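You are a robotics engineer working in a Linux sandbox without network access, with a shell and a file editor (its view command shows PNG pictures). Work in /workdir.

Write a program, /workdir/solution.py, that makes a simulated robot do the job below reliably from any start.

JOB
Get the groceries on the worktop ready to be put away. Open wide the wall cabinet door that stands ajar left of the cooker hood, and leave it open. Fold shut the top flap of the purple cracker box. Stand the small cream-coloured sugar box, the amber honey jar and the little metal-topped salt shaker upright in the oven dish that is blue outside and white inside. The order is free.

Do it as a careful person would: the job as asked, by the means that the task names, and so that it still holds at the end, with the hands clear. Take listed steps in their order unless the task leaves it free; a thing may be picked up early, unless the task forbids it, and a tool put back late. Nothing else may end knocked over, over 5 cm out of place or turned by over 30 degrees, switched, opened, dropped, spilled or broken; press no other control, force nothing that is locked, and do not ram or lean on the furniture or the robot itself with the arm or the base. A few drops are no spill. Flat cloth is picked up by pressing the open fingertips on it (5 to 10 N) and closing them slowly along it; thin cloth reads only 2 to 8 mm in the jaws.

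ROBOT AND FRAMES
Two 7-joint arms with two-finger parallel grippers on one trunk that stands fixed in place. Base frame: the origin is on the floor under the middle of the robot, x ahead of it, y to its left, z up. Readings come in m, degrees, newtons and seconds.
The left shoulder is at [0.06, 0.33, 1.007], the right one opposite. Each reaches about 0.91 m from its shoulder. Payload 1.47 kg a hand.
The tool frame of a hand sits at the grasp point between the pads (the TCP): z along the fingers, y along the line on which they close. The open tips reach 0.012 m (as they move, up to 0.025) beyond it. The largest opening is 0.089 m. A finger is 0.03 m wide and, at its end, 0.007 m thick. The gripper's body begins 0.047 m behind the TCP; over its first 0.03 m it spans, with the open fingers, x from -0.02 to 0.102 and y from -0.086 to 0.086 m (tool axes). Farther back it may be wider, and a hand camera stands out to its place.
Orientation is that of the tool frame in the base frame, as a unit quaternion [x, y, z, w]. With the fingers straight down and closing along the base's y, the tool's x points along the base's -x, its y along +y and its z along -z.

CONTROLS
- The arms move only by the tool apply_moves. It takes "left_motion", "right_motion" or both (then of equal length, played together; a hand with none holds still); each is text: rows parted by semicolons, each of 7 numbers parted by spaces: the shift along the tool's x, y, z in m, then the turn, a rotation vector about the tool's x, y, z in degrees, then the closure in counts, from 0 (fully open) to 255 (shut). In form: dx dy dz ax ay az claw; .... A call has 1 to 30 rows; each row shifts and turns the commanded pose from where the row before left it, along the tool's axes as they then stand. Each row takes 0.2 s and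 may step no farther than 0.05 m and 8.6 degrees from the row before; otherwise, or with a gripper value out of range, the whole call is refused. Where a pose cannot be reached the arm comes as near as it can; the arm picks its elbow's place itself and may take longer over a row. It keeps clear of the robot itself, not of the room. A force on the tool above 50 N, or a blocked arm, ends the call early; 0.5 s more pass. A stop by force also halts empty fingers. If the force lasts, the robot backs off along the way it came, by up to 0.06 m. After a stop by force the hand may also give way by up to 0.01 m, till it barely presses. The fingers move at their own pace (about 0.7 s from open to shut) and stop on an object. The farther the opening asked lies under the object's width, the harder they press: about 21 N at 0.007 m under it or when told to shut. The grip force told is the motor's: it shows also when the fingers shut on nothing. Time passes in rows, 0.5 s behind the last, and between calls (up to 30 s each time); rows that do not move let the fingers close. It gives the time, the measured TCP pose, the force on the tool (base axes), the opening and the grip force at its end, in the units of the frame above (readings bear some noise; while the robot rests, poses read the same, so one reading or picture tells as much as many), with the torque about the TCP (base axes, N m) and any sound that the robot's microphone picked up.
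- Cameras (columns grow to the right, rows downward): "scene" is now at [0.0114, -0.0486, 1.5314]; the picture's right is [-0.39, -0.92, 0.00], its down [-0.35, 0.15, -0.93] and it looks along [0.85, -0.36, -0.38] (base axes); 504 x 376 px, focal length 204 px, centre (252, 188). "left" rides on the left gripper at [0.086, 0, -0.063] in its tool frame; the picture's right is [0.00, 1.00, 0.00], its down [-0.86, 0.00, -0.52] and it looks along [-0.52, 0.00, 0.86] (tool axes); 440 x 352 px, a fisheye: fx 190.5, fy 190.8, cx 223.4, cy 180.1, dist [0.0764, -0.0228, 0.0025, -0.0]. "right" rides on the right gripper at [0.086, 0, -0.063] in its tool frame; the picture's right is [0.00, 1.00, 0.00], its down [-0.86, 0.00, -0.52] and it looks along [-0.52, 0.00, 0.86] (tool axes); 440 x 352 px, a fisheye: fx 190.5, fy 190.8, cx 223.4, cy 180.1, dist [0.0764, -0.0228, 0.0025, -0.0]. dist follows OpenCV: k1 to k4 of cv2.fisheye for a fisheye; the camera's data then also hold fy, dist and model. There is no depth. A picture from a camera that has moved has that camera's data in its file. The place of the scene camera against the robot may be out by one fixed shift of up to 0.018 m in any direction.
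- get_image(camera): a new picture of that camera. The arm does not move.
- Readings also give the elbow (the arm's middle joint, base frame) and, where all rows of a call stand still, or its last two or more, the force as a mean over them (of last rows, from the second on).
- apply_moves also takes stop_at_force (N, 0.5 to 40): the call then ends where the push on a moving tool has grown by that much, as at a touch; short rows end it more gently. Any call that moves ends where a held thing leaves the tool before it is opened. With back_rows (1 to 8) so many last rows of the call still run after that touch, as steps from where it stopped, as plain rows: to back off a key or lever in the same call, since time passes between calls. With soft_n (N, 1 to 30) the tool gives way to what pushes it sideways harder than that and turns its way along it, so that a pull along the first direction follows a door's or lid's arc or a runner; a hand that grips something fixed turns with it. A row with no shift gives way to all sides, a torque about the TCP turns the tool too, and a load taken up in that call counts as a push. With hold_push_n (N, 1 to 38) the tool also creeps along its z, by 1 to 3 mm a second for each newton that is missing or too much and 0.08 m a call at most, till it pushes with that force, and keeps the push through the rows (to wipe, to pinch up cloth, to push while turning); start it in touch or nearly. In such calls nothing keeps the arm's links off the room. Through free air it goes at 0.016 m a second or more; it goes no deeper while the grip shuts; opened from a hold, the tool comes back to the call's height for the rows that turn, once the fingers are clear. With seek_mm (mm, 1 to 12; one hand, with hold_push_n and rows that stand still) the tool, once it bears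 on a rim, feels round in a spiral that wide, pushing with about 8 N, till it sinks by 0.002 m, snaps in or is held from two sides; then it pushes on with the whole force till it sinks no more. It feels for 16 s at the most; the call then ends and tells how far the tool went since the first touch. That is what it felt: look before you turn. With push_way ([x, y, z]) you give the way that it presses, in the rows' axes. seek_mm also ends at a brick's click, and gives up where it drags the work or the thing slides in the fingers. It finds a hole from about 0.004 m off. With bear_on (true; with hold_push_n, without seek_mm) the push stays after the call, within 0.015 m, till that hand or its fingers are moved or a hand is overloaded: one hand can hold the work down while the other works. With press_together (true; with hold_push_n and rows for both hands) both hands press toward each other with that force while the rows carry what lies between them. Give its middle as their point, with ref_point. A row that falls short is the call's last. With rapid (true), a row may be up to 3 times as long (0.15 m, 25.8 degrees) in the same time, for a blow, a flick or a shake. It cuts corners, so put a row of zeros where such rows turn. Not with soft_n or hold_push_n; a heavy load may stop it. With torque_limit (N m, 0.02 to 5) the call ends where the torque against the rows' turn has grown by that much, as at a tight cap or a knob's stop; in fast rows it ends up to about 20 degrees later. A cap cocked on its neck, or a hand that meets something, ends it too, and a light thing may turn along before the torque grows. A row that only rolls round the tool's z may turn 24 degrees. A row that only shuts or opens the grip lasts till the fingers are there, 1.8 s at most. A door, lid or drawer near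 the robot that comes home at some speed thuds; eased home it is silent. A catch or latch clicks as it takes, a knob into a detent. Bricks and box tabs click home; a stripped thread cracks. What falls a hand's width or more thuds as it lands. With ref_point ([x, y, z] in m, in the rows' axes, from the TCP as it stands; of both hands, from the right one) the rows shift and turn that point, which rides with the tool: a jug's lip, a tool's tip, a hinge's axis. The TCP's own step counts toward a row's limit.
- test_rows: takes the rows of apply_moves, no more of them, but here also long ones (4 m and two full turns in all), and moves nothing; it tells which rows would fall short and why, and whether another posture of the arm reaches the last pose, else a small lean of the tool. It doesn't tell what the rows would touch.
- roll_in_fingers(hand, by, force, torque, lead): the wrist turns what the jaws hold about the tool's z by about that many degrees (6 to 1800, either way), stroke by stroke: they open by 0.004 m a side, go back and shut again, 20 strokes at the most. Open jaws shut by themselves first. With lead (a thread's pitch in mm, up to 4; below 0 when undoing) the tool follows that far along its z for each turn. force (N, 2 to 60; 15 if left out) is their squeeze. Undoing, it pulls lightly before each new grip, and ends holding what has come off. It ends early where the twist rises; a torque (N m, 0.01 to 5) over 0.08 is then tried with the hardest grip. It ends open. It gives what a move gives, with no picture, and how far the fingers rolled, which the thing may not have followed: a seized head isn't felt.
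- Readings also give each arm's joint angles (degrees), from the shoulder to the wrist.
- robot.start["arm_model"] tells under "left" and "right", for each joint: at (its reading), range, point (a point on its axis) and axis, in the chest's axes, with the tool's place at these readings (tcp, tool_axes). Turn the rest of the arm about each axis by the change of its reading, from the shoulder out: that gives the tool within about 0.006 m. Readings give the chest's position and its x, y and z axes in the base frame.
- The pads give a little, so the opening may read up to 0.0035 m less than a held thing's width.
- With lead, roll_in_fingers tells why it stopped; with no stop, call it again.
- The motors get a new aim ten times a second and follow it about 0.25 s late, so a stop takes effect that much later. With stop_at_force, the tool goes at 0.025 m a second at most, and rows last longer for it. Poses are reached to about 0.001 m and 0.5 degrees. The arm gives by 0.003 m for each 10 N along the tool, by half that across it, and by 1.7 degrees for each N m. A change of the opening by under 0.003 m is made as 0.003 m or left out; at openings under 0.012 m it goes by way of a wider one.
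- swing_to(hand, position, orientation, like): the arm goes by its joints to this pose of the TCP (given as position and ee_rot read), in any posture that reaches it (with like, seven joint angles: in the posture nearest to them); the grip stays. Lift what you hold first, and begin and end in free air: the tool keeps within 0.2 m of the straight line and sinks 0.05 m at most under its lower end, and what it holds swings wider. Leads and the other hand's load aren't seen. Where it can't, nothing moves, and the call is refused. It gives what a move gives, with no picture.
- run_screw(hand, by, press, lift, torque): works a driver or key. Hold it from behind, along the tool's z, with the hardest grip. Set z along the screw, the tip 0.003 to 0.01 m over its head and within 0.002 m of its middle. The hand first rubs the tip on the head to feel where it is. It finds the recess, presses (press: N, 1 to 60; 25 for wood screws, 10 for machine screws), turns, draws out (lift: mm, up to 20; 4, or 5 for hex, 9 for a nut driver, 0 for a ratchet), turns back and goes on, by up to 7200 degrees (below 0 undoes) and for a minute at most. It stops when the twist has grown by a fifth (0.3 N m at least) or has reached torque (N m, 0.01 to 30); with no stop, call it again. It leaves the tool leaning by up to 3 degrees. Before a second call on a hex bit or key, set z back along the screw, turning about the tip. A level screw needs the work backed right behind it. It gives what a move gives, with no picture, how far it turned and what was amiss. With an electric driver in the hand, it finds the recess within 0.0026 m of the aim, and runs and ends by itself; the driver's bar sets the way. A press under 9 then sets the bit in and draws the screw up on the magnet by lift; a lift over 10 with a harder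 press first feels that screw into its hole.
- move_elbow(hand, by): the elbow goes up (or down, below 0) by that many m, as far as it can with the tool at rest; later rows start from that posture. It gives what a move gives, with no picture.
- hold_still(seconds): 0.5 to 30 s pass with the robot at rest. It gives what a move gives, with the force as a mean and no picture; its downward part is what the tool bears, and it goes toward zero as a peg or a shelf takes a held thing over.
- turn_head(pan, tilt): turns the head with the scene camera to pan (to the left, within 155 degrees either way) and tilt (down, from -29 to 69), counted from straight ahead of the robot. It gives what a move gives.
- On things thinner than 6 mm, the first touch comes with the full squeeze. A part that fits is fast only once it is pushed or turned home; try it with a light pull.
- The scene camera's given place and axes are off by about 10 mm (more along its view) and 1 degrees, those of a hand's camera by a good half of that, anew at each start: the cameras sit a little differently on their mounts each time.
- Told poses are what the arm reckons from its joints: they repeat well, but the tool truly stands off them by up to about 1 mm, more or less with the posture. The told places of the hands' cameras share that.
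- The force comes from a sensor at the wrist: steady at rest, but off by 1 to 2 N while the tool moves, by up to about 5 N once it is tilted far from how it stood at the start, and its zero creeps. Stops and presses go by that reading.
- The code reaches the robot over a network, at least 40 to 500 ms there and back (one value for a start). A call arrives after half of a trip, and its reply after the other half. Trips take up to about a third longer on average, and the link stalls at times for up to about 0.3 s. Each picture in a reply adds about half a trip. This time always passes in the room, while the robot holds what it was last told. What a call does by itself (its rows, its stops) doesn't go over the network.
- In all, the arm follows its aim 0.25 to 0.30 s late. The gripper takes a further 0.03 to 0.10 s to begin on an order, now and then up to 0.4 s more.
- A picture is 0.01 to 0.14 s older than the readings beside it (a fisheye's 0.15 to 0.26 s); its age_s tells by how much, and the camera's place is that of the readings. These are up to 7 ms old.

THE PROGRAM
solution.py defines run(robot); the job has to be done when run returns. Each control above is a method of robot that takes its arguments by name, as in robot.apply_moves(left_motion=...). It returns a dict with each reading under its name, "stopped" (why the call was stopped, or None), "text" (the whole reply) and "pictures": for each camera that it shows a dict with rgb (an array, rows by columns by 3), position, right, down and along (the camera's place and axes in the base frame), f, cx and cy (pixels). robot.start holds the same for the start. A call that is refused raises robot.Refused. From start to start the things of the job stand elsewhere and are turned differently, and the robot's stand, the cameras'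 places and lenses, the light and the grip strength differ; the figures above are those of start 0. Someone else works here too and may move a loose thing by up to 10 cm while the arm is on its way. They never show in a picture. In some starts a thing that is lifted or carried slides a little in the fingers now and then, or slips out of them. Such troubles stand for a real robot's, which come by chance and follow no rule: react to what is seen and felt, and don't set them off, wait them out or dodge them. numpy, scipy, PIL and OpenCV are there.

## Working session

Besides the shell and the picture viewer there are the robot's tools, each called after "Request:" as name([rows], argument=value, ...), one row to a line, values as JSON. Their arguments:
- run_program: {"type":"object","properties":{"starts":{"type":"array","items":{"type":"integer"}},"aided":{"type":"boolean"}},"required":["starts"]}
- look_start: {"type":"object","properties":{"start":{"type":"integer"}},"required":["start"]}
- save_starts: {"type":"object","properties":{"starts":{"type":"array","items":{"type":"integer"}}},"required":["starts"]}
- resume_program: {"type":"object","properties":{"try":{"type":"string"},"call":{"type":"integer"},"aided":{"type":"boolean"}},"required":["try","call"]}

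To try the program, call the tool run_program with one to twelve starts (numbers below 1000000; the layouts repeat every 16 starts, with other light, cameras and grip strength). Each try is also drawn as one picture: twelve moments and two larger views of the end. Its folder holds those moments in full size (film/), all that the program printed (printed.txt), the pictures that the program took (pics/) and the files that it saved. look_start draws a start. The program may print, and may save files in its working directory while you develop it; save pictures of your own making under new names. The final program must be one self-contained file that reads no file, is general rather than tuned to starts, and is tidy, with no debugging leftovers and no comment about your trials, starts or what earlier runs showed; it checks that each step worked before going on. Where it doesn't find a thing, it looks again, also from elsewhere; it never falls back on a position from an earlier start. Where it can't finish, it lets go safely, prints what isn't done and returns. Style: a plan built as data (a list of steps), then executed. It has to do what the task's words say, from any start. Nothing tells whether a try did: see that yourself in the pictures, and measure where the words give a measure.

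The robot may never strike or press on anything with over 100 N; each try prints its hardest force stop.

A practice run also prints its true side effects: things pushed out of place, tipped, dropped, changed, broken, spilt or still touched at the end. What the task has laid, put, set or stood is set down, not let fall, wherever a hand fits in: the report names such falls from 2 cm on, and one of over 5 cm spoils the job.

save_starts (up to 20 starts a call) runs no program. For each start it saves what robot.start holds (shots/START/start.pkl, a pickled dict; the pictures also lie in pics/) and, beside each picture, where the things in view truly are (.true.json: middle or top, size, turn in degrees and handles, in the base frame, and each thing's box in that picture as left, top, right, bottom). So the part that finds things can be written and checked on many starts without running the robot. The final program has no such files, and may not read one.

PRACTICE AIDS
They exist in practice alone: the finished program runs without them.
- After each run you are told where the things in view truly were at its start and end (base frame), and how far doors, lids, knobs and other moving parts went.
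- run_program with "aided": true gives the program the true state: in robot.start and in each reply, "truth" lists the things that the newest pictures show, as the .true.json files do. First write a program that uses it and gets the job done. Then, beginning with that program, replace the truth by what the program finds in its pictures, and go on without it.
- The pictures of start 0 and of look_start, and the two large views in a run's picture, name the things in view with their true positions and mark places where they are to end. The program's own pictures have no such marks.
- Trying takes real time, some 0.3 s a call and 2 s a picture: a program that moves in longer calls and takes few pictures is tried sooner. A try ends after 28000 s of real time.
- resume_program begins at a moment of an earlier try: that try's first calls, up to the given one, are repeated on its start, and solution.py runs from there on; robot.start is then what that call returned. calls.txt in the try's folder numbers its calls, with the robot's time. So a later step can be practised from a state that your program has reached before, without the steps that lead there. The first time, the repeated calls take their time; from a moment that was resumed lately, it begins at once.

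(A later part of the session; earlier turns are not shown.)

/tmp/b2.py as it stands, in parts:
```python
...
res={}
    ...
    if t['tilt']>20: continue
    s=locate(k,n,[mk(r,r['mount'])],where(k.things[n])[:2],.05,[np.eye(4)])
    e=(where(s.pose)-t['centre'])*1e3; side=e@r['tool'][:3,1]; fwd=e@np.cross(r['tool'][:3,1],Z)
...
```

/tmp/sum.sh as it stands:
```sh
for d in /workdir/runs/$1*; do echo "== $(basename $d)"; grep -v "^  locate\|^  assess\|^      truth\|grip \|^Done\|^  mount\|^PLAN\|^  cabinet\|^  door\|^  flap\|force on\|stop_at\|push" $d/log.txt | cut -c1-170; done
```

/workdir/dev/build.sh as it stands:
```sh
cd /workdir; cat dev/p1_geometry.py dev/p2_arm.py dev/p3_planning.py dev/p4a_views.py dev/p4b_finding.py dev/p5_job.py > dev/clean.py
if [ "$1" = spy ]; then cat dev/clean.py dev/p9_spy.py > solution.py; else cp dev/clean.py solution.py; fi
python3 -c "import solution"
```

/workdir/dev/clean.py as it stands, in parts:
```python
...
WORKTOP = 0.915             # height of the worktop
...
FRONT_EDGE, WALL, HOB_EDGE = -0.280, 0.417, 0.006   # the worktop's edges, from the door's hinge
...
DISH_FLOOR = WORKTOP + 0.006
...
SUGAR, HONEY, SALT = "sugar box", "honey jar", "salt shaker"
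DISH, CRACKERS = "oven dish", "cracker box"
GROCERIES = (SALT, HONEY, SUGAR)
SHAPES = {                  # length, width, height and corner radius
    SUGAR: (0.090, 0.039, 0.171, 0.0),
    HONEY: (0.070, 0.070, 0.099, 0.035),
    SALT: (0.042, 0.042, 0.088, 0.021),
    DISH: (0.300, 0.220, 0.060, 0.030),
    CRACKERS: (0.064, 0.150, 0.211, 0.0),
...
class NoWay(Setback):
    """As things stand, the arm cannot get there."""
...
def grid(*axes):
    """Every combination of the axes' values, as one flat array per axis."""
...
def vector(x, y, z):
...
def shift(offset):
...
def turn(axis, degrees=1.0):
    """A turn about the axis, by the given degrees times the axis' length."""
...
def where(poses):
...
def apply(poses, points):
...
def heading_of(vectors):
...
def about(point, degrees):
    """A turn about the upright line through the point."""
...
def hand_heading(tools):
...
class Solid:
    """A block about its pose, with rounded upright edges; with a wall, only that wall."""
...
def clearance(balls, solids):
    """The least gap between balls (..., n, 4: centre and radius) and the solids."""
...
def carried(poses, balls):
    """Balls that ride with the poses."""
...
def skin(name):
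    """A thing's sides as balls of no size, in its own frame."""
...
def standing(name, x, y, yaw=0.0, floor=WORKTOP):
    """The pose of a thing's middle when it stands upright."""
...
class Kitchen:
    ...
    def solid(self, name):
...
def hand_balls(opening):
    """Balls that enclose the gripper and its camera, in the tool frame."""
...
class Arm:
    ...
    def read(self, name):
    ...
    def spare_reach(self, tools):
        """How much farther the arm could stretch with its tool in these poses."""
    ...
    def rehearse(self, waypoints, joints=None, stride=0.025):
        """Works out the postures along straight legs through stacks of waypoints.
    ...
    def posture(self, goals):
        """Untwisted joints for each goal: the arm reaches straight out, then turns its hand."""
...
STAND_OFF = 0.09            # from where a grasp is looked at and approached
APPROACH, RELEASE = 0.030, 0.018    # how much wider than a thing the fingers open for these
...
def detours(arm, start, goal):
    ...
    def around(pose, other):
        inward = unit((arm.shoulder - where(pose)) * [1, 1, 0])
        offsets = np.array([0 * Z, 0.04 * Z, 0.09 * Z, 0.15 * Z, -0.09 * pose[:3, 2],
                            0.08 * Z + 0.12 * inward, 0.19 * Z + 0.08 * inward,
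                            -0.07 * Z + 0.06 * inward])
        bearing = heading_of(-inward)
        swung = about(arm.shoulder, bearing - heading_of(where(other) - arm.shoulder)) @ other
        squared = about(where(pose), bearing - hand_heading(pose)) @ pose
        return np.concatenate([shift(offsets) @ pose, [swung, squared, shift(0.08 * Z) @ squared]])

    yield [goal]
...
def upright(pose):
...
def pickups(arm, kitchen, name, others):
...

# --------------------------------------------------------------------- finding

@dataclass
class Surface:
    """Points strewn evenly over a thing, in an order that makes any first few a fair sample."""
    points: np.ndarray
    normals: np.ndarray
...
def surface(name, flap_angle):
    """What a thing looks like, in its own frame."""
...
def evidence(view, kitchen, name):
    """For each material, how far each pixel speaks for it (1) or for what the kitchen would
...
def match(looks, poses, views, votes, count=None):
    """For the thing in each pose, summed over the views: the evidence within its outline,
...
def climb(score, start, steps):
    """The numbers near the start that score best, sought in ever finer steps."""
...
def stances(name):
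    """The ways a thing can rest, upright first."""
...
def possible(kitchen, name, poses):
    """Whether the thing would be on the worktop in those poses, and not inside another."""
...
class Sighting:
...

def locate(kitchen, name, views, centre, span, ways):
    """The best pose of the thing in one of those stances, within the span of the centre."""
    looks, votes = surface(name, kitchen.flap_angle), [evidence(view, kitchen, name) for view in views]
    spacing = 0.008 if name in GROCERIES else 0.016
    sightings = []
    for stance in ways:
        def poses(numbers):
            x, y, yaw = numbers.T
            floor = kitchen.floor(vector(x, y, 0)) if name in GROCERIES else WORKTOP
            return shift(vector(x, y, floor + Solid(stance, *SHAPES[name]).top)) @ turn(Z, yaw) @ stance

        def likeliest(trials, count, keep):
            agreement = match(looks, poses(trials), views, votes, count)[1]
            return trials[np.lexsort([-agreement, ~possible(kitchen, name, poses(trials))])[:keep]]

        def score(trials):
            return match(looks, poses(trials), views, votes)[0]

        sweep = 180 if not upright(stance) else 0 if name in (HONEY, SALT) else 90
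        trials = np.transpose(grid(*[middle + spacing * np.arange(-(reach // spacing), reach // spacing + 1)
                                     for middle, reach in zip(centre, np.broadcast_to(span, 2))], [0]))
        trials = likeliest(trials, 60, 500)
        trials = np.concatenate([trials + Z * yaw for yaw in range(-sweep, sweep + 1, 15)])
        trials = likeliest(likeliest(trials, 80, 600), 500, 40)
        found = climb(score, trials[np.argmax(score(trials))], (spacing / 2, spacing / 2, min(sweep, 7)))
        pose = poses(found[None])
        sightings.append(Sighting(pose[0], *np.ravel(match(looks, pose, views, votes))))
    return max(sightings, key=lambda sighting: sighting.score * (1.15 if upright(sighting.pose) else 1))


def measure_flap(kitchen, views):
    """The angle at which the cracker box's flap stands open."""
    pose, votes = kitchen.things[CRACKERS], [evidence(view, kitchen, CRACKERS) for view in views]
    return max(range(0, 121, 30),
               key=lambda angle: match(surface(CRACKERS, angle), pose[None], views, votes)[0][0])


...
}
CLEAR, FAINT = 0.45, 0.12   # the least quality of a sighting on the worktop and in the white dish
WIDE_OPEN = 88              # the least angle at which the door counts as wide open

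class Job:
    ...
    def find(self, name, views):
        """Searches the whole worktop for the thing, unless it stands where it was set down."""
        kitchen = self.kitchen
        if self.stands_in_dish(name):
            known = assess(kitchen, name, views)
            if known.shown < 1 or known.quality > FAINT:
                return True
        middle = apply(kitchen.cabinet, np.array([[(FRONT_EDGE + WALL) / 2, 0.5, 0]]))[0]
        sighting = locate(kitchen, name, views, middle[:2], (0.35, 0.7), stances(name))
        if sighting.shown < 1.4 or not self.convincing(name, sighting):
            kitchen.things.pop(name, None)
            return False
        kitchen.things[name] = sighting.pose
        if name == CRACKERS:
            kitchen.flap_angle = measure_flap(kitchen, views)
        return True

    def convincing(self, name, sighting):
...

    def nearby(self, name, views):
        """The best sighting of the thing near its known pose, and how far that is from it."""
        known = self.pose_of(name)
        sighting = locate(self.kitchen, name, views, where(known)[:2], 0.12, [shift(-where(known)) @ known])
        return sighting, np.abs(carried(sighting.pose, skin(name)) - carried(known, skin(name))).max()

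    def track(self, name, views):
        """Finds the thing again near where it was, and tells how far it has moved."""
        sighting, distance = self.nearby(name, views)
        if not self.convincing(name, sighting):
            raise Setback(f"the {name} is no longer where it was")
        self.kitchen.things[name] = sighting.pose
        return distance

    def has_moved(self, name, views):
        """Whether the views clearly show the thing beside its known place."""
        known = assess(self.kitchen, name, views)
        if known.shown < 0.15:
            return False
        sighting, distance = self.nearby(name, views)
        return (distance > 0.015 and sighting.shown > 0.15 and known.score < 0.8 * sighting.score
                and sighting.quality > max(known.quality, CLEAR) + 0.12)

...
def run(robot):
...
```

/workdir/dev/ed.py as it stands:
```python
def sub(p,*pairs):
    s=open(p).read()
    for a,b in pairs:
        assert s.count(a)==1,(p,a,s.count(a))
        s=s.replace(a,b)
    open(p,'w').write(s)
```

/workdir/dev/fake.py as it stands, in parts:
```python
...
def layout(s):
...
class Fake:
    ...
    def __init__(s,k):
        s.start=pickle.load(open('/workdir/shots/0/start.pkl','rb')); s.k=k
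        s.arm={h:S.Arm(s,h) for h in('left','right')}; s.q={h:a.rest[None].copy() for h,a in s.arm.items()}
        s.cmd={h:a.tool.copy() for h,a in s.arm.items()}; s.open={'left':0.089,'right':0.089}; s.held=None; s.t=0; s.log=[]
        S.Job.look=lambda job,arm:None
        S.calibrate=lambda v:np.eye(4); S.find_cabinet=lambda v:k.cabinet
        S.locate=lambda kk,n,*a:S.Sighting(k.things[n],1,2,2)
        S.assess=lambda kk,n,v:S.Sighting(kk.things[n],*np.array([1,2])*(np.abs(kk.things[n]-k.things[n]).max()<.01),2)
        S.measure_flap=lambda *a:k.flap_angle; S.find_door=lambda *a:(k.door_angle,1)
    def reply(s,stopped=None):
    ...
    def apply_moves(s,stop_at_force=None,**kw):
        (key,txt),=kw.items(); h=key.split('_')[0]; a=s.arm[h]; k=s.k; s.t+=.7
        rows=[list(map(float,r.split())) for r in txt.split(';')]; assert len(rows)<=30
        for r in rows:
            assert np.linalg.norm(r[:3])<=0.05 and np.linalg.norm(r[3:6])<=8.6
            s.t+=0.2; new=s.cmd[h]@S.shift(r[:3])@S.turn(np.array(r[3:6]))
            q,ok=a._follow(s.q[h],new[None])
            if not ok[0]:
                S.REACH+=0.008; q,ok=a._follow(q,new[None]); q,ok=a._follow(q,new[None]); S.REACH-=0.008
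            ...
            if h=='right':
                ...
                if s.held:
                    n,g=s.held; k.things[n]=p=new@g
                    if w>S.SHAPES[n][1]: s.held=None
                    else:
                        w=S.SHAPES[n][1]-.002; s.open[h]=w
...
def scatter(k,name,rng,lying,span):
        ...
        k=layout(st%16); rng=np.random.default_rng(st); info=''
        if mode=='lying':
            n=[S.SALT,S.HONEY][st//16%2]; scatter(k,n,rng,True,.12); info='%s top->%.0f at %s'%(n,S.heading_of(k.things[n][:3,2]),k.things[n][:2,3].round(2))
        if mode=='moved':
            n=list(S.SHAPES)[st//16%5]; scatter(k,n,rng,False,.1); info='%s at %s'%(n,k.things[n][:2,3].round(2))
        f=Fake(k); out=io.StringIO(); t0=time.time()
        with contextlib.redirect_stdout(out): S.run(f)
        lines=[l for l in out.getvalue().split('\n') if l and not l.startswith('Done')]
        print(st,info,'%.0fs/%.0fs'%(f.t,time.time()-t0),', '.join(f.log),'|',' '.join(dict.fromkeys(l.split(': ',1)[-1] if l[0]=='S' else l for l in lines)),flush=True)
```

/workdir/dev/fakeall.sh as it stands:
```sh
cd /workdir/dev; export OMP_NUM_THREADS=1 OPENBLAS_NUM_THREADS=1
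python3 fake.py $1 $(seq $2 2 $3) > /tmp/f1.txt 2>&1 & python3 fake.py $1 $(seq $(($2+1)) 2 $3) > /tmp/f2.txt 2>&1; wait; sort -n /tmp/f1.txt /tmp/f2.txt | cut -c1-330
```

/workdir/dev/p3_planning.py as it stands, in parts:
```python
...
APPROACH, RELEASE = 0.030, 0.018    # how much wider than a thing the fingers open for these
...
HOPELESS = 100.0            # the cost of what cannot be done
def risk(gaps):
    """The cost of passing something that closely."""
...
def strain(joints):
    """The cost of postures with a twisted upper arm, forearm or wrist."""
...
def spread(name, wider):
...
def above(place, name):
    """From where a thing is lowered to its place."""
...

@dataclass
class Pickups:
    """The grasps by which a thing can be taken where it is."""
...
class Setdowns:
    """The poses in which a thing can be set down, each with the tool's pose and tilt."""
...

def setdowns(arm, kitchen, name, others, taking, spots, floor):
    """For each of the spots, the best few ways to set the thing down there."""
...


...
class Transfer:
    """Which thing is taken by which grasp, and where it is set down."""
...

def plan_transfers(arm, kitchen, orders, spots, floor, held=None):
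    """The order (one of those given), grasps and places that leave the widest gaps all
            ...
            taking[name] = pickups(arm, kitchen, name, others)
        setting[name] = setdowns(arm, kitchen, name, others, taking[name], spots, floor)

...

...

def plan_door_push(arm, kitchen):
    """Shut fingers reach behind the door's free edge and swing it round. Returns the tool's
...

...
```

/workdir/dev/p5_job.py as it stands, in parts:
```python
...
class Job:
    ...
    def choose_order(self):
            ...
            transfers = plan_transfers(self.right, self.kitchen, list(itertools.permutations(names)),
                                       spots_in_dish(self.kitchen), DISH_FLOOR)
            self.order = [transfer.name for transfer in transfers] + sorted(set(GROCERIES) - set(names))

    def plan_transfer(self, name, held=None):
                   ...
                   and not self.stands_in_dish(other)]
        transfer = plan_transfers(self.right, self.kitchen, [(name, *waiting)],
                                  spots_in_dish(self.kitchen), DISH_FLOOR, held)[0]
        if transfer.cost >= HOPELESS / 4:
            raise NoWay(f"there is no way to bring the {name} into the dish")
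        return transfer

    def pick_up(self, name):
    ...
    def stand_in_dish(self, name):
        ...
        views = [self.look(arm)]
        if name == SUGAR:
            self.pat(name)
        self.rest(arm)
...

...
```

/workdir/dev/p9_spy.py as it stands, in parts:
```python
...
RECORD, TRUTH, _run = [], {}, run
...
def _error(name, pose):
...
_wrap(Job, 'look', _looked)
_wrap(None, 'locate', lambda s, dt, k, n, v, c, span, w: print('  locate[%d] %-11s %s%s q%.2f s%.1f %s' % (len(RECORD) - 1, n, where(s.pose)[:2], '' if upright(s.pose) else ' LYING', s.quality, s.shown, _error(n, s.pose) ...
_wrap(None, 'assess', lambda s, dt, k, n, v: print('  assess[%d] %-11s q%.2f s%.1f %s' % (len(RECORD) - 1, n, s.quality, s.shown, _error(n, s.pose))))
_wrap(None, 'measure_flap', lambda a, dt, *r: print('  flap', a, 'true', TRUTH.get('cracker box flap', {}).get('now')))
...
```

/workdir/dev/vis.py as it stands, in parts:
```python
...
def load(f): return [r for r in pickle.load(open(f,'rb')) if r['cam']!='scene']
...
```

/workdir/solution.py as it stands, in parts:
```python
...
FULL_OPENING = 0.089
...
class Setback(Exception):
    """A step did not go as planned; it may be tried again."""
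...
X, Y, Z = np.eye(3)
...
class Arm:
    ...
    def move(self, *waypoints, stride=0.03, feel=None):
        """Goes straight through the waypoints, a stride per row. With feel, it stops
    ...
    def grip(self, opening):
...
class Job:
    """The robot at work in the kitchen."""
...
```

```bash
cd /workdir/dev; export OMP_NUM_THREADS=1 OPENBLAS_NUM_THREADS=1; python3 - <<'E'
from ed import sub
s=open('p4b_finding.py').read()
a=s.index('def locate('); b=s.index('def measure_flap(')
s=s[:a]+'''def locate(kitchen, name, views, centre, span, stance):
    """The best pose of the thing in that stance, within the span of the centre."""
    looks, votes = surface(name, kitchen.flap_angle), [evidence(view, kitchen, name) for view in views]

    def poses(numbers):
        x, y, yaw = numbers.T
        floor = kitchen.floor(vector(x, y, 0)) if name in GROCERIES else WORKTOP
        return shift(vector(x, y, floor + Solid(stance, *SHAPES[name]).top)) @ turn(Z, yaw) @ stance

    def likeliest(trials, count, keep):
        agreement = match(looks, poses(trials), views, votes, count)[1]
        return trials[np.lexsort([-agreement, ~possible(kitchen, name, poses(trials))])[:keep]]

    def score(trials):
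        return match(looks, poses(trials), views, votes)[0]

    spacing = 0.008 if name in GROCERIES else 0.016
    sweep = 180 if not upright(stance) else 0 if name in (HONEY, SALT) else 90
    xs, ys = (middle + spacing * np.arange(-(reach // spacing), reach // spacing + 1)
              for middle, reach in zip(centre, span))
    trials = likeliest(np.transpose(grid(xs, ys, [0])), 60, 500)
    trials = np.concatenate([trials + Z * yaw for yaw in range(-sweep, sweep + 1, 15)])
    trials = likeliest(likeliest(trials, 80, 600), 500, 40)
    found = climb(score, trials[np.argmax(score(trials))], (spacing / 2, spacing / 2, min(sweep, 7)))
    return Sighting(poses(found), *np.ravel(match(looks, poses(found[None]), views, votes)))


def search(kitchen, name, views):
    """The thing's pose anywhere on the worktop and in any stance, or None."""
    middle = where(kitchen.cabinet @ shift([(FRONT_EDGE + WALL) / 2, 0.5, 0]))
    sightings = [locate(kitchen, name, views, middle, (0.35, 0.7), stance) for stance in stances(name)]
    sightings = [each for each in sightings if each.agreement > 1 and each.quality > 2 * FAINT]
    if not sightings:
        return None
    return max(sightings, key=lambda each: each.score * (1.15 if upright(each.pose) else 1)).pose


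'''+s[b:]
s=s.replace('''# --------------------------------------------------------------------- finding

''','''# --------------------------------------------------------------------- finding

FAINT, CLEAR = 0.12, 0.55   # the quality of a sighting that just counts, and of a plain one


''')
open('p4b_finding.py','w').write(s)
s=open('p5_job.py').read()
a=s.index('        middle = apply(kitchen.cabinet'); b=s.index('    def nearby(')
s=s[:a]+'''        pose = search(kitchen, name, views)
        if pose is None:
            kitchen.things.pop(name, None)
            return False
        kitchen.things[name] = pose
        if name == CRACKERS:
            kitchen.flap_angle = measure_flap(kitchen, views)
        return True

'''+s[b:]
open('p5_job.py','w').write(s)
sub('p5_job.py',
('''where(known)[:2], 0.12, [shift(-where(known)) @ known])''','''where(known), (0.12, 0.12), shift(-where(known)) @ known)'''),
('''        if not self.convincing(name, sighting):
''','''        if sighting.shown < 0.15 or sighting.quality < FAINT:
'''),
('''sighting.quality > max(known.quality, CLEAR) + 0.12)''','''sighting.quality > max(known.quality + 0.12, CLEAR))'''),
('''CLEAR, FAINT = 0.45, 0.12   # the least quality of a sighting on the worktop and in the white dish
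''',''))
sub('p9_spy.py',("lambda s, dt, k, n, v, c, span, w: print('  locate[%d] %-11s %s%s q%.2f s%.1f %s' % (len(RECORD) - 1, n,","lambda s, dt, k, n, v, c, span, w: (span[0] < .2 or s.agreement > .6) and print('  %s[%d] %-11s %s%s q%.2f s%.1f x%.3f %s' % ('locate' if span[0] < .2 else 'search', len(RECORD) - 1, n,"),("s.quality, s.shown, _error(n, s.pose))))\n_wrap(None, 'assess'","s.quality, s.shown, s.score / 1e4, _error(n, s.pose))))\n_wrap(None, 'assess'"))
sub('fake.py',("S.locate=lambda kk,n,*a:S.Sighting(k.things[n],1,2,2)","S.locate=lambda kk,n,*a:S.Sighting(k.things[n],1,2,2)"))
E
sed -i 's/\^  locate\\|/^  locate\\|^  search\\|/' /tmp/sum.sh; sed -i 's/where(k.things\[n\])\[:2\],.05,\[np.eye(4)\]/where(k.things[n]),(.05,.05),np.eye(4)/' /tmp/b2.py; sh build.sh; python3 fake.py plain 3; grep -n "poses(found)" clean.py; python3 /tmp/b2.py pass sa
```

```text
3  247s/10s hon t35 h1, sal t35 h-16, sug t30 h35 | 
1060:    return Sighting(poses(found), *np.ravel(match(looks, poses(found[None]), views, votes)))
salt shaker 32 side rms 1.6 max 3.4 fwd mean 1.2 sd 1.7 max 4.1 q [0.39 0.57 0.74] s min 1.00
```

```bash
cd /workdir/dev; export OMP_NUM_THREADS=1 OPENBLAS_NUM_THREADS=1; cat > /tmp/d5.py <<'E'
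import sys; sys.path.insert(0,'/workdir/dev')
import fake, numpy as np
from clean import *
np.set_printoptions(precision=2,suppress=True,linewidth=200)
for st in map(int,sys.argv[1:]):
    k=fake.layout(st%16); rng=np.random.default_rng(st); n=[SALT,HONEY][st//16%2]; fake.scatter(k,n,rng,True,.12)
    f=fake.Fake(k); arm=f.arm['right']; others=[o for o in GROCERIES if o!=n]
    p=pickups(arm,k,n,others); tools=k.things[n]@p.holds; ok=(tools[:,2,2]<0)
    before=tools@shift(-STAND_OFF*Z); po,able=arm.rehearse([before,tools,shift(.04*Z)@tools],arm.posture(before))
    print(st,n,k.things[n][:2,3],'top %.0f'%heading_of(k.things[n][:3,2]))
    for i in np.flatnonzero(ok): print('   t%3d cost %6.2f able %d spare %.3f'%(p.tilts[i],p.costs[i],able[i],arm.spare_reach(tools[i])),np.degrees(po[-1,i]).round().astype(int),[round(float(h[i]),2) for h in p.hindrance.values()])
E
python3 /tmp/d5.py 0 17 24
```

```text
0 salt shaker [ 0.78 -0.36] top -174
   t 35 cost 125.11 able 0 spare 0.172 [-37  43  59  84 104 -26  47] [0.09, 0.0]
   t 45 cost  25.04 able 1 spare 0.151 [  1  24  -2 102  31  11 145] [0.21, 0.0]
   t 55 cost 125.07 able 0 spare 0.121 [  6 102  18 -48 -12  90 166] [100.0, 0.0]
   t 65 cost 125.09 able 0 spare 0.084 [ -6  94  -5 -36  10  97 173] [100.0, 0.0]
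   t-65 cost   0.09 able 1 spare 0.084 [ -5  30   3  81   3  44 -11] [0.0, 0.0]
   t-55 cost   0.09 able 1 spare 0.121 [ -7  26   4  94   8  26 -15] [0.0, 0.0]
   t-45 cost   0.08 able 1 spare 0.151 [-11  24  11 103  14   9 -23] [0.05, 0.0]
   t-35 cost   0.07 able 1 spare 0.172 [-28  27  25 109 -21  -8   5] [100.0, 0.02]
17 honey jar [ 0.6  -0.43] top -47
   t 35 cost 225.00 able 0 spare -0.059 [-25  76  34   7   3 143  51] [0.12, 100.0]
   t 45 cost 225.00 able 0 spare -0.033 [-25  69  30  15   1 135  46] [100.0, 100.0]
   t 55 cost 100.28 able 0 spare -0.003 [-20  71  28   3  -4 135  43] [0.45, 100.0]
   t 65 cost 125.00 able 0 spare 0.029 [-15  74  19  -8  -3 134  39] [0.12, 100.0]
   t-65 cost 125.04 able 0 spare 0.029 [ -15   74   19   -8   -3  134 -141] [0.12, 100.0]
   t-55 cost 100.32 able 0 spare -0.003 [ -30   51   28   43    0  117 -138] [0.38, 100.0]
   t-45 cost 200.09 able 0 spare -0.033 [ -33   60   38   37   -2  125 -132] [100.0, 100.0]
   t-35 cost 200.14 able 0 spare -0.059 [ -25   76   45   10   -5  143 -126] [0.17, 100.0]
24 honey jar [ 0.61 -0.35] top 2
   t 35 cost 225.00 able 0 spare -0.099 [  1  59  -3  36  -1 140  -5] [0.0, 0.0]
   t 45 cost 225.00 able 0 spare -0.067 [  0  70  -4  11   0 144  -6] [0.0, 0.0]
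   t 55 cost 200.03 able 0 spare -0.030 [  0  62  -3  20   0 133  -5] [0.0, 0.0]
   t 65 cost 100.06 able 0 spare 0.009 [ -1  65  -2  10   0 130  -4] [0.0, 0.0]
   t-65 cost 100.16 able 0 spare 0.009 [  0  51  -2  36   0 119 176] [0.0, 0.0]
   t-55 cost 200.13 able 0 spare -0.030 [  0  60  -3  22   0 132 175] [0.0, 0.0]
   t-45 cost 200.12 able 0 spare -0.067 [ -1  72 -12   6   7 147 171] [0.0, 0.0]
   t-35 cost 200.09 able 0 spare -0.099 [  5  72 -36  17  14 152 151] [0.0, 0.0]
```

```bash
cd /workdir/dev; export OMP_NUM_THREADS=1 OPENBLAS_NUM_THREADS=1; python3 - <<'E'
from ed import sub
s=open('p3_planning.py').read()
a=s.index('def setdowns('); b=s.index('@dataclass\nclass Transfer')
s=s[:a]+'''def room_costs(arm, name, poses, holds, solids):
    """How tight it is for the thing in each pose, and for the hand that holds it."""
    body = carried(shift(Z * 0.02) @ poses, skin(name))
    beside = [solid for solid in solids if solid.top > DISH_FLOOR + 0.01]
    return (risk(clearance(carried(poses @ holds, hand_balls(spread(name, RELEASE))), solids))
            + risk(clearance(body, beside) - 0.004)
            + risk(arm.spare_reach(above(poses, name) @ holds) + 0.012))


def lowering_costs(arm, name, poses, holds, solids):
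    """How hard it is for the arm to lower the thing into each pose and to draw back."""
    tools, hovers = poses @ holds, above(poses, name) @ holds
    postures, able = arm.rehearse([hovers, tools, tools @ shift(-STAND_OFF * Z)], arm.posture(hovers))
    gaps = arm.gaps(postures, hand_balls(spread(name, RELEASE)), solids).min(axis=0)
    return strain(postures[0]) + risk(gaps) + HOPELESS * ~able


def setdowns(arm, kitchen, name, others, taking, spots):
    """For each of the spots, the best few ways to stand the thing there."""
    tilts, kinds = np.unique(taking.tilts, return_index=True)
    spot, kind, aside = grid(range(len(spots)), range(len(kinds)), np.arange(-60, 61, 15))
    holds = taking.holds[kinds][kind]
    yaw = heading_of(spots[spot] - arm.shoulder) + aside - hand_heading(holds)
    poses = standing(name, spots[spot, 0], spots[spot, 1], yaw, kitchen.floor(spots)[spot])
    solids = kitchen.solids(without=[name, *others])
    costs = (room_costs(arm, name, poses, holds, solids)
             + 0.02 * (aside / 45) ** 2 + 0.02 * ((np.abs(tilts[kind]) - 35) / 25) ** 2)
    promise = costs + np.array([taking.best(tilt, [])[0] for tilt in tilts])[kind]
    ranks = np.argsort(promise.reshape(len(spots), -1), axis=1).argsort(axis=1).ravel()
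    some = np.argsort(ranks + 10 * np.minimum(promise, 5))[:150]
    poses, holds = poses[some], holds[some]
    return Setdowns(poses, poses @ holds, tilts[kind][some],
                    costs[some] + lowering_costs(arm, name, poses, holds, solids))


def spots_in_dish(kitchen):
    return apply(kitchen.things[DISH],
                 vector(*grid(np.linspace(-0.096, 0.096, 13), np.linspace(-0.06, 0.06, 9)), 0))


def spots_on_worktop(arm, kitchen):
    """Spots beside the dish that are within easy reach."""
    spots = apply(kitchen.cabinet, vector(*grid(FRONT_EDGE + np.arange(0.08, 0.4, 0.03),
                                                np.arange(0.08, 0.8, 0.04)), 0))
    distances = np.linalg.norm((spots - arm.shoulder)[:, :2], axis=1)
    return spots[(np.abs(distances - 0.5) < 0.1) & (kitchen.floor(spots) == WORKTOP)]


'''+s[b:]
s=s.replace('def plan_door_push(','''def plan_turning(arm, kitchen, name, spots):
    """How to take a lying thing by its foot and lay it down with its top towards the arm."""
    pose, flip = kitchen.things[name], turn(X, 180)
    taking = pickups(arm, replace(kitchen, things={**kitchen.things, name: pose @ flip}), name, [])
    pick, spot, aside = grid(np.argsort(taking.costs)[:3], range(len(spots)), (-120, -90, 90, 120))
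    turns = heading_of(spots[spot] - arm.shoulder) + aside - heading_of(pose[:3, 2])
    places = shift((spots[spot] - where(pose)) * [1, 1, 0]) @ about(where(pose), turns) @ pose
    lifted, by_top, solids = shift(0.012 * Z) @ places, taking.holds[pick], kitchen.solids([name])
    costs = (taking.costs[pick] + lowering_costs(arm, name, lifted, flip @ by_top, solids)
             + sum(room_costs(arm, name, lifted, holds, solids) for holds in (by_top, flip @ by_top)))
    best = np.argmin(costs)
    return Transfer(name, flip @ by_top[best], places[best], costs[best])


def ways_to_move(arm, kitchen, order, held):
    """Transfers of the first of the things, best first: into the dish, leaving room for
    the others; else to a handier pose on the worktop, upright or at least turned round."""
    name, spots = order[0], spots_on_worktop(arm, kitchen)
    yield plan_transfers(arm, kitchen, [order], spots_in_dish(kitchen), held)[0]
    if held is None:
        interim, = plan_transfers(arm, kitchen, [(name,)], spots)
        if np.abs(interim.place - kitchen.things[name])[:3, 2:].max() > 0.02:
            yield interim
        if not upright(kitchen.things[name]):
            yield plan_turning(arm, kitchen, name, spots)


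def plan_door_push(''')
open('p3_planning.py','w').write(s)
sub('p3_planning.py',('def plan_transfers(arm, kitchen, orders, spots, floor, held=None):','def plan_transfers(arm, kitchen, orders, spots, held=None):'),
('taking[name], spots, floor)','taking[name], spots)'))
sub('p5_job.py',
('''                                       spots_in_dish(self.kitchen), DISH_FLOOR)
''','''                                       spots_in_dish(self.kitchen))
'''),
('''        transfer = plan_transfers(self.right, self.kitchen, [(name, *waiting)],
                                  spots_in_dish(self.kitchen), DISH_FLOOR, held)[0]
        if transfer.cost >= HOPELESS / 4:
            raise NoWay(f"there is no way to bring the {name} into the dish")
        return transfer
''','''        for transfer in ways_to_move(self.right, self.kitchen, (name, *waiting), held):
            if transfer.cost < HOPELESS / 4:
                return transfer
        raise NoWay(f"there is no way to bring the {name} into the dish")
'''),
('''        if name == SUGAR:
''','''        if name == SUGAR and upright(transfer.place):
'''))
sub('fake.py',("n=[S.SALT,S.HONEY][st//16%2]","n=[S.SALT,S.HONEY,S.SALT][st//16%3]"),("        if mode=='lying':\n","        if mode=='lying':\n            n=[S.SALT,S.HONEY,S.SALT][st//16%3]; k.things[n][:2,3]+=rng.uniform(0,.3)*(k.things[S.DISH]-k.things[n])[:2,3]\n"))
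E
sh build.sh; sh fakeall.sh lying 0 47 | cut -c1-200
```

```text
0 salt shaker top->113 at [ 0.84 -0.37] 320s/17s hon t35 h5, sug t30 h44 | there is no way to bring the salt shaker into the dish. NOT DONE: stand the salt shaker in the oven dish
1 salt shaker top->-68 at [ 0.73 -0.52] 325s/16s hon t35 h-9, sug t30 h23, sal t45 h-68, sal t25 h-101, sal t20 h-44 | 
2 salt shaker top->36 at [ 0.8  -0.21] 324s/14s hon t35 h17, sug t30 h17, sal t55 h36, sal t35 h70, sal t20 h-34 | 
3 salt shaker top->-146 at [ 0.62 -0.36] 259s/12s sug t40 h35, sal t35 h-146, hon t35 h1 | 
4 salt shaker top->39 at [ 0.76 -0.24] 327s/14s hon t20 h-51, sug t40 h-33, sal t45 h39, sal t35 h-112, sal t20 h-41 | 
5 salt shaker top->-162 at [ 0.64 -0.34] 437s/24s sal t25 h-162, hon t35 h5, sug t30 h-97, sal t35 h-162, sal t25 h-162, sal t45 h-22 | the right arm has no clear way.
6 salt shaker top->63 at [ 0.6  -0.23] 328s/16s sug t30 h63, hon t35 h20, sal t25 h63, sal t45 h-88, sal t20 h-20 | 
7 salt shaker top->-72 at [ 0.82 -0.37] 316s/13s hon t35 h17, sug t30 h-22 | there is no way to bring the salt shaker into the dish. NOT DONE: stand the salt shaker in the oven dish
8 salt shaker top->133 at [ 0.73 -0.3 ] 262s/11s sal t25 h133, hon t35 h10, sug t40 h1 | 
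9 salt shaker top->-170 at [ 0.64 -0.22] 287s/12s hon t35 h15, sug t30 h-91, sal t55 h10, sal t20 h2 | 
10 salt shaker top->27 at [ 0.62 -0.25] 319s/14s hon t20 h-67, sug t30 h5, sal t25 h27, sal t35 h87, sal t20 h-36 | 
11 salt shaker top->-127 at [ 0.85 -0.36] 297s/14s hon t55 h36, sug t50 h-56, sal t55 h53, sal t35 h-1 | 
12 salt shaker top->-54 at [ 0.75 -0.33] 420s/18s hon t35 h-3, sug t40 h-48, sal t25 h-54, sal t35 h75, sal t35 h-35 | there is no way to bring the salt shaker into the dish. NOT DONE: stand the salt 
13 salt shaker top->-152 at [ 0.78 -0.28] 268s/17s sug t50 h13, sal t25 h-152, hon t20 h74 | 
14 salt shaker top->51 at [ 0.73 -0.35] 334s/16s hon t35 h-27, sug t30 h-22, sal t25 h51, sal t25 h41, sal t20 h-39 | 
15 salt shaker top->26 at [ 0.61 -0.46] 279s/14s hon t35 h45, sug t40 h-7, sal t25 h26, sal t35 h80 | 
16 honey jar top->-113 at [ 0.53 -0.29] 259s/12s hon t35 h-113, sal t35 h-32, sug t30 h44 | 
17 honey jar top->-103 at [ 0.55 -0.32] 264s/13s sal t20 h-44, sug t30 h23, hon t35 h-103 | 
18 honey jar top->169 at [ 0.5  -0.26] 257s/14s hon t35 h169, sal t35 h16, sug t40 h17 | 
19 honey jar top->-163 at [ 0.52 -0.26] 344s/20s hon t35 h-163, sal t20 h-61, sug t30 h35, hon t35 h-163 | the right arm has no clear way.
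20 honey jar top->70 at [ 0.46 -0.28] 293s/15s sal t35 h-32, sug t30 h-33, hon t25 h-110, hon t35 h-124 | 
21 honey jar top->165 at [ 0.45 -0.35] 256s/10s hon t35 h165, sal t20 h9, sug t40 h-97 | 
22 honey jar top->-15 at [ 0.44 -0.24] 256s/10s sal t20 h-22, sug t30 h63, hon t35 h-15 | 
23 honey jar top->55 at [ 0.59 -0.24] 290s/11s sug t50 h-22, sal t45 h1, hon t25 h55, hon t35 h89 | 
24 honey jar top->23 at [ 0.52 -0.27] 260s/11s hon t25 h23, sal t35 h1, sug t40 h1 | 
25 honey jar top->-179 at [ 0.53 -0.25] 272s/13s sal t45 h52, hon t35 h-179, sug t40 h-91 | 
26 honey jar top->20 at [ 0.49 -0.29] 250s/11s hon t35 h20, sal t20 h-34, sug t40 h5 | 
27 honey jar top->155 at [ 0.58 -0.21] 264s/13s hon t35 h155, sal t35 h-71, sug t40 h-56 | 
28 honey jar top->-162 at [ 0.55 -0.38] 273s/16s hon t35 h-162, sal t35 h-9, sug t40 h-48 | 
29 honey jar top->-133 at [ 0.52 -0.28] 259s/11s hon t35 h-133, sal t35 h-3, sug t40 h13 | 
30 honey jar top->145 at [ 0.39 -0.26] 261s/14s hon t35 h145, sal t35 h-61, sug t40 h-22 | 
31 honey jar top->-77 at [ 0.59 -0.27] 259s/11s sal t35 h-10, sug t40 h-7, hon t35 h-77 | 
32 salt shaker top->67 at [ 0.79 -0.34] 335s/16s hon t35 h5, sug t30 h44, sal t45 h67, sal t35 h-112, sal t20 h-41 | 
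33 salt shaker top->32 at [ 0.79 -0.4 ] 329s/14s hon t35 h-9, sug t30 h23, sal t45 h32, sal t25 h-101, sal t20 h-21 | 
34 salt shaker top->-6 at [ 0.94 -0.14] 317s/17s hon t35 h17, sug t30 h17 | there is no way to bring the salt shaker into the dish. NOT DONE: stand the salt shaker in the oven dish
35 salt shaker top->-145 at [ 0.66 -0.25] 253s/13s hon t35 h1, sal t35 h-145, sug t30 h35 | 
36 salt shaker top->66 at [ 0.67 -0.39] 321s/19s hon t20 h-51, sug t40 h-33, sal t25 h-114, sal t55 h56, sal t20 h17 | 
37 salt shaker top->-114 at [ 0.62 -0.33] 252s/13s hon t35 h5, sal t35 h-114, sug t30 h-97 | 
38 salt shaker top->156 at [ 0.73 -0.22] 256s/14s hon t45 h-10, sal t45 h-24, sug t30 h63 | 
39 salt shaker top->29 at [ 0.88 -0.36] 326s/18s hon t35 h17, sug t30 h-22, sal t55 h29, sal t35 h-110, sal t20 h-13 | 
40 salt shaker top->-165 at [ 0.9  -0.17] 289s/15s hon t35 h10, sug t30 h1, sal t55 h15, sal t20 h-2 | 
41 salt shaker top->126 at [ 0.54 -0.16] 319s/19s hon t35 h30, sug t30 h-91 | there is no way to bring the salt shaker into the dish. NOT DONE: stand the salt shaker in the oven dish
42 salt shaker top->-134 at [ 0.76 -0.28] 253s/11s sal t35 h-134, hon t20 h68, sug t40 h5 | 
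43 salt shaker top->31 at [ 0.76 -0.28] 425s/25s hon t35 h21, sug t60 h-56, sal t45 h31, sal t25 h-102, sal t35 h-27 | there is no way to bring the salt shaker into the dish. NOT DONE: stand the salt 
44 salt shaker top->-122 at [ 0.68 -0.36] 260s/10s hon t45 h-3, sal t35 h-122, sug t30 h-48 | 
45 salt shaker top->81 at [ 0.66 -0.42] 258s/10s sug t50 h13, sal t35 h81, hon t20 h74 | 
46 salt shaker top->4 at [ 0.76 -0.31] 321s/15s hon t35 h-27, sug t30 h-22 | there is no way to bring the salt shaker into the dish. NOT DONE: stand the salt shaker in the oven dish
47 salt shaker top->168 at [ 0.63 -0.47] 279s/11s hon t35 h45, sug t40 h-7, sal t55 h-12, sal t45 h2 | 
```

```bash
cd /workdir/dev; export OMP_NUM_THREADS=1 OPENBLAS_NUM_THREADS=1; python3 - <<'E'
from ed import sub
sub('fake.py',
("s.held=None; s.t=0; s.log=[]","s.held=None; s.t=0; s.log=[]; s.victim=None; s.info=''"),
("""                    if w>S.SHAPES[n][1]: s.held=None
""","""                    if s.victim and s.victim[0]==n and np.linalg.norm(p[:3,3]-s.victim[2])>s.victim[3]:
                        scatter(k,n,s.victim[1],True,.10); s.victim=None; s.held=None; s.open[h]=w; s.log.append('FELL top%.0f %s'%(S.heading_of(k.things[n][:3,2]),k.things[n][:2,3].round(2))); return s.reply('the held thing left the tool')
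                    if w>S.SHAPES[n][1]: s.held=None
"""),
("        f=Fake(k); out","        f=Fake(k)\n        if mode=='fall': n=[S.SALT,S.HONEY,S.SALT,S.SALT][st//16%4]; f.victim=(n,rng,k.things[n][:3,3].copy(),rng.uniform(.03,.17))\n        out"),
("if l and not l.startswith('Done')]","if l and not l.startswith('Done') and 'left the tool' not in l]"))
E
sh fakeall.sh fall 0 63 > /tmp/fall.txt; grep -v '| $' /tmp/fall.txt | cut -c1-260; wc -l /tmp/fall.txt
```

```text
3  340s/22s hon t35 h1, sal t35 h-16, FELL top-146 [ 0.61 -0.36], sug t30 h35, sal t35 h-146 | there is no way to bring the salt shaker into the dish.
4  393s/23s hon t20 h-51, sal t20 h-32, FELL top39 [ 0.68 -0.31], sug t40 h-33, sal t25 h39, sal t35 h80, sal t20 h-20 | there is no way to bring the salt shaker into the dish.
5  421s/28s sal t35 h9, FELL top-162 [ 0.65 -0.29], hon t35 h5, sug t30 h-97, sal t35 h-162, sal t35 h-162 | there is no way to bring the salt shaker into the dish. the right arm has no clear way. NOT DONE: stand the salt shaker in the oven dish
6  414s/23s sal t35 h-37, FELL top63 [ 0.6  -0.24], sug t30 h63, hon t35 h20, sal t35 h-117, sal t55 h40, sal t20 h-20 | there is no way to bring the salt shaker into the dish.
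11  376s/18s hon t55 h36, sal t35 h-71, FELL top-127 [ 0.83 -0.37], sug t50 h-56, sal t55 h53, sal t35 h-1 |    FAKE: falls short [ 23.  52. -32.  35.  -9.  87.  75.] [ 0.76 -0.31  1.08] [ 0.19 -0.54 -0.82] there is no way to bring the salt shaker into the dis
31  354s/18s hon t35 h45, FELL top8 [ 0.6  -0.26], sal t35 h-10, sug t40 h-7 | there is no way to bring the honey jar into the dish. NOT DONE: stand the honey jar in the oven dish
32  415s/18s hon t35 h5, sal t35 h-32, FELL top67 [ 0.77 -0.36], sug t30 h44, sal t45 h67, sal t35 h-112, sal t20 h-41 | there is no way to bring the salt shaker into the dish.
33  410s/16s hon t35 h-9, sal t35 h-44, FELL top32 [ 0.75 -0.41], sug t30 h23, sal t45 h32, sal t25 h-101, sal t35 h-44 | there is no way to bring the salt shaker into the dish.
34  355s/15s hon t35 h17, sal t35 h16, FELL top-6 [ 0.91 -0.14], sug t30 h17 | there is no way to bring the salt shaker into the dish. NOT DONE: stand the salt shaker in the oven dish
36  399s/16s hon t20 h-51, sal t20 h-32, FELL top66 [ 0.66 -0.4 ], sug t40 h-33, sal t35 h-114, sal t55 h56, sal t20 h17 | there is no way to bring the salt shaker into the dish.
45  405s/18s sal t35 h12, FELL top4 [ 0.64 -0.3 ], hon t35 h74, sug t40 h13, sal t55 h4, sal t35 h-107, sal t20 h-17 | there is no way to bring the salt shaker into the dish.
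50  355s/17s hon t35 h17, sal t35 h16, FELL top-95 [ 0.77 -0.26], sug t30 h17 | there is no way to bring the salt shaker into the dish. NOT DONE: stand the salt shaker in the oven dish
54  425s/28s sal t35 h-37, FELL top-149 [ 0.72 -0.19], sug t30 h63, hon t45 h20, sal t35 h-149, sal t35 h-149 | there is no way to bring the salt shaker into the dish. the right arm has no clear way. NOT DONE: stand the salt shaker in the oven dish
59  361s/20s hon t55 h36, sal t35 h-71, FELL top-113 [ 0.85 -0.25], sug t40 h-56 | there is no way to bring the salt shaker into the dish. NOT DONE: stand the salt shaker in the oven dish
64 /tmp/fall.txt
```

```bash
cd /workdir/dev; export OMP_NUM_THREADS=1 OPENBLAS_NUM_THREADS=1; python3 - <<'E'
from ed import sub
sub('p3_planning.py',
('''        return np.concatenate([shift(offsets) @ pose, [swung, squared, shift(0.08 * Z) @ squared]])
''','''        rolled = shift(0.1 * Z) @ pose @ turn(Z, np.array([-90, 90]))
        return np.concatenate([shift(offsets) @ pose, [swung, squared, shift(0.08 * Z) @ squared], rolled])
'''))
E
sh build.sh; cat > /tmp/d6.py <<'E'
import sys; sys.path.insert(0,'/workdir/dev')
import fake, numpy as np, clean as S
from clean import *
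np.set_printoptions(precision=2,suppress=True,linewidth=200)
st=int(sys.argv[1]); k=fake.layout(st%16); rng=np.random.default_rng(st); f=fake.Fake(k); n=[SALT,HONEY,SALT,SALT][st//16%4]; f.victim=(n,rng,k.things[n][:3,3].copy(),rng.uniform(.03,.17))
import io,contextlib
with contextlib.redirect_stdout(io.StringIO()): S.run(f)
arm=f.arm['right']; arm.reading=f.reply(); print({m:k.things[m][:2,3] for m in k.things})
for flip in (np.eye(4),turn(X,180)):
    k2=replace(k,things={**k.things,n:k.things[n]@flip}); p=pickups(arm,k2,n,[]); tools=k2.things[n]@p.holds
    g=[[float(clearance(carried(t,hand_balls(spread(n,APPROACH))),[s]).round(3)) for s in k2.solids([n])] for t in tools]
    for i in np.flatnonzero((tools[:,2,2]<0)&(p.tilts>0)): print('   t%3d cost %6.2f spare %.3f'%(p.tilts[i],p.costs[i],arm.spare_reach(tools[i])),np.argmin(g[i]),min(g[i]))
E
python3 fake.py fall 5 54 | cut -c1-200; python3 /tmp/d6.py 31
```

```text
5  345s/18s sal t35 h9, FELL top-162 [ 0.65 -0.29], hon t35 h5, sug t30 h-97, sal t35 h-162 | there is no way to bring the salt shaker into the dish.
54  342s/21s sal t35 h-37, FELL top-149 [ 0.72 -0.19], sug t30 h63, hon t45 h20, sal t35 h-149 | there is no way to bring the salt shaker into the dish.
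{'sugar box': array([ 0.62, -0.09]), 'honey jar': array([ 0.6 , -0.26]), 'salt shaker': array([ 0.73, -0.04]), 'oven dish': array([ 0.67, -0.07]), 'cracker box': array([0.55, 0.19])}
   t 35 cost 325.00 spare -0.096 0 -0.02
   t 45 cost 325.00 spare -0.064 7 -0.002
   t 55 cost 300.04 spare -0.027 7 -0.0
   t 65 cost 200.05 spare 0.012 7 0.001
   t 35 cost 125.34 spare 0.356 0 -0.02
   t 45 cost 125.06 spare 0.332 0 -0.001
   t 55 cost 200.10 spare 0.296 7 -0.0
   t 65 cost 200.11 spare 0.256 7 0.001
```

```bash
cd /workdir/dev; export OMP_NUM_THREADS=1 OPENBLAS_NUM_THREADS=1; cat > p8_topple.py <<'E'


# ------------------------------------------------------------ development: topple a thing on purpose
VICTIMS = [SALT, SALT, HONEY]
Job.flap_is_shut = Job.door_is_open = lambda job: True
_carry, _state = Job.carry, {}


def _toppling(job, place):
    rng = _state.setdefault('rng', np.random.default_rng(int(np.sum(job.robot.start['pictures']['scene']['rgb']))))
    victim = _state.setdefault('victim', VICTIMS[rng.integers(len(VICTIMS))])
    if job.load.name != victim or _state.get('done'):
        return _carry(job, place)
    _state['done'] = True
    arm = job.right
    centre = where(arm.pose @ np.linalg.inv(job.load.grasp))
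    for _ in range(60):
        axis = apply(turn(Z, rng.uniform(0, 360)), X[None])[0]
        goal = shift(centre + 0.0 * Z) @ turn(axis, 50 if victim == HONEY else 40) @ shift(-centre) @ arm.pose
        postures, able = arm.rehearse([goal])
        if able[0] and arm.gaps(postures, hand_balls(FULL_OPENING), job.kitchen.solids([victim])).min() > 0.004:
            break
    arm.move(goal, stride=0.01)
    arm.grip(FULL_OPENING)
    print('TOPPLED', victim)
    raise Setback('toppled on purpose')


Job.carry = _toppling
E
sh build.sh spy; cat p8_topple.py >> ../solution.py; cd ..; python3 -c "import solution"
```

```text
(no output)
```

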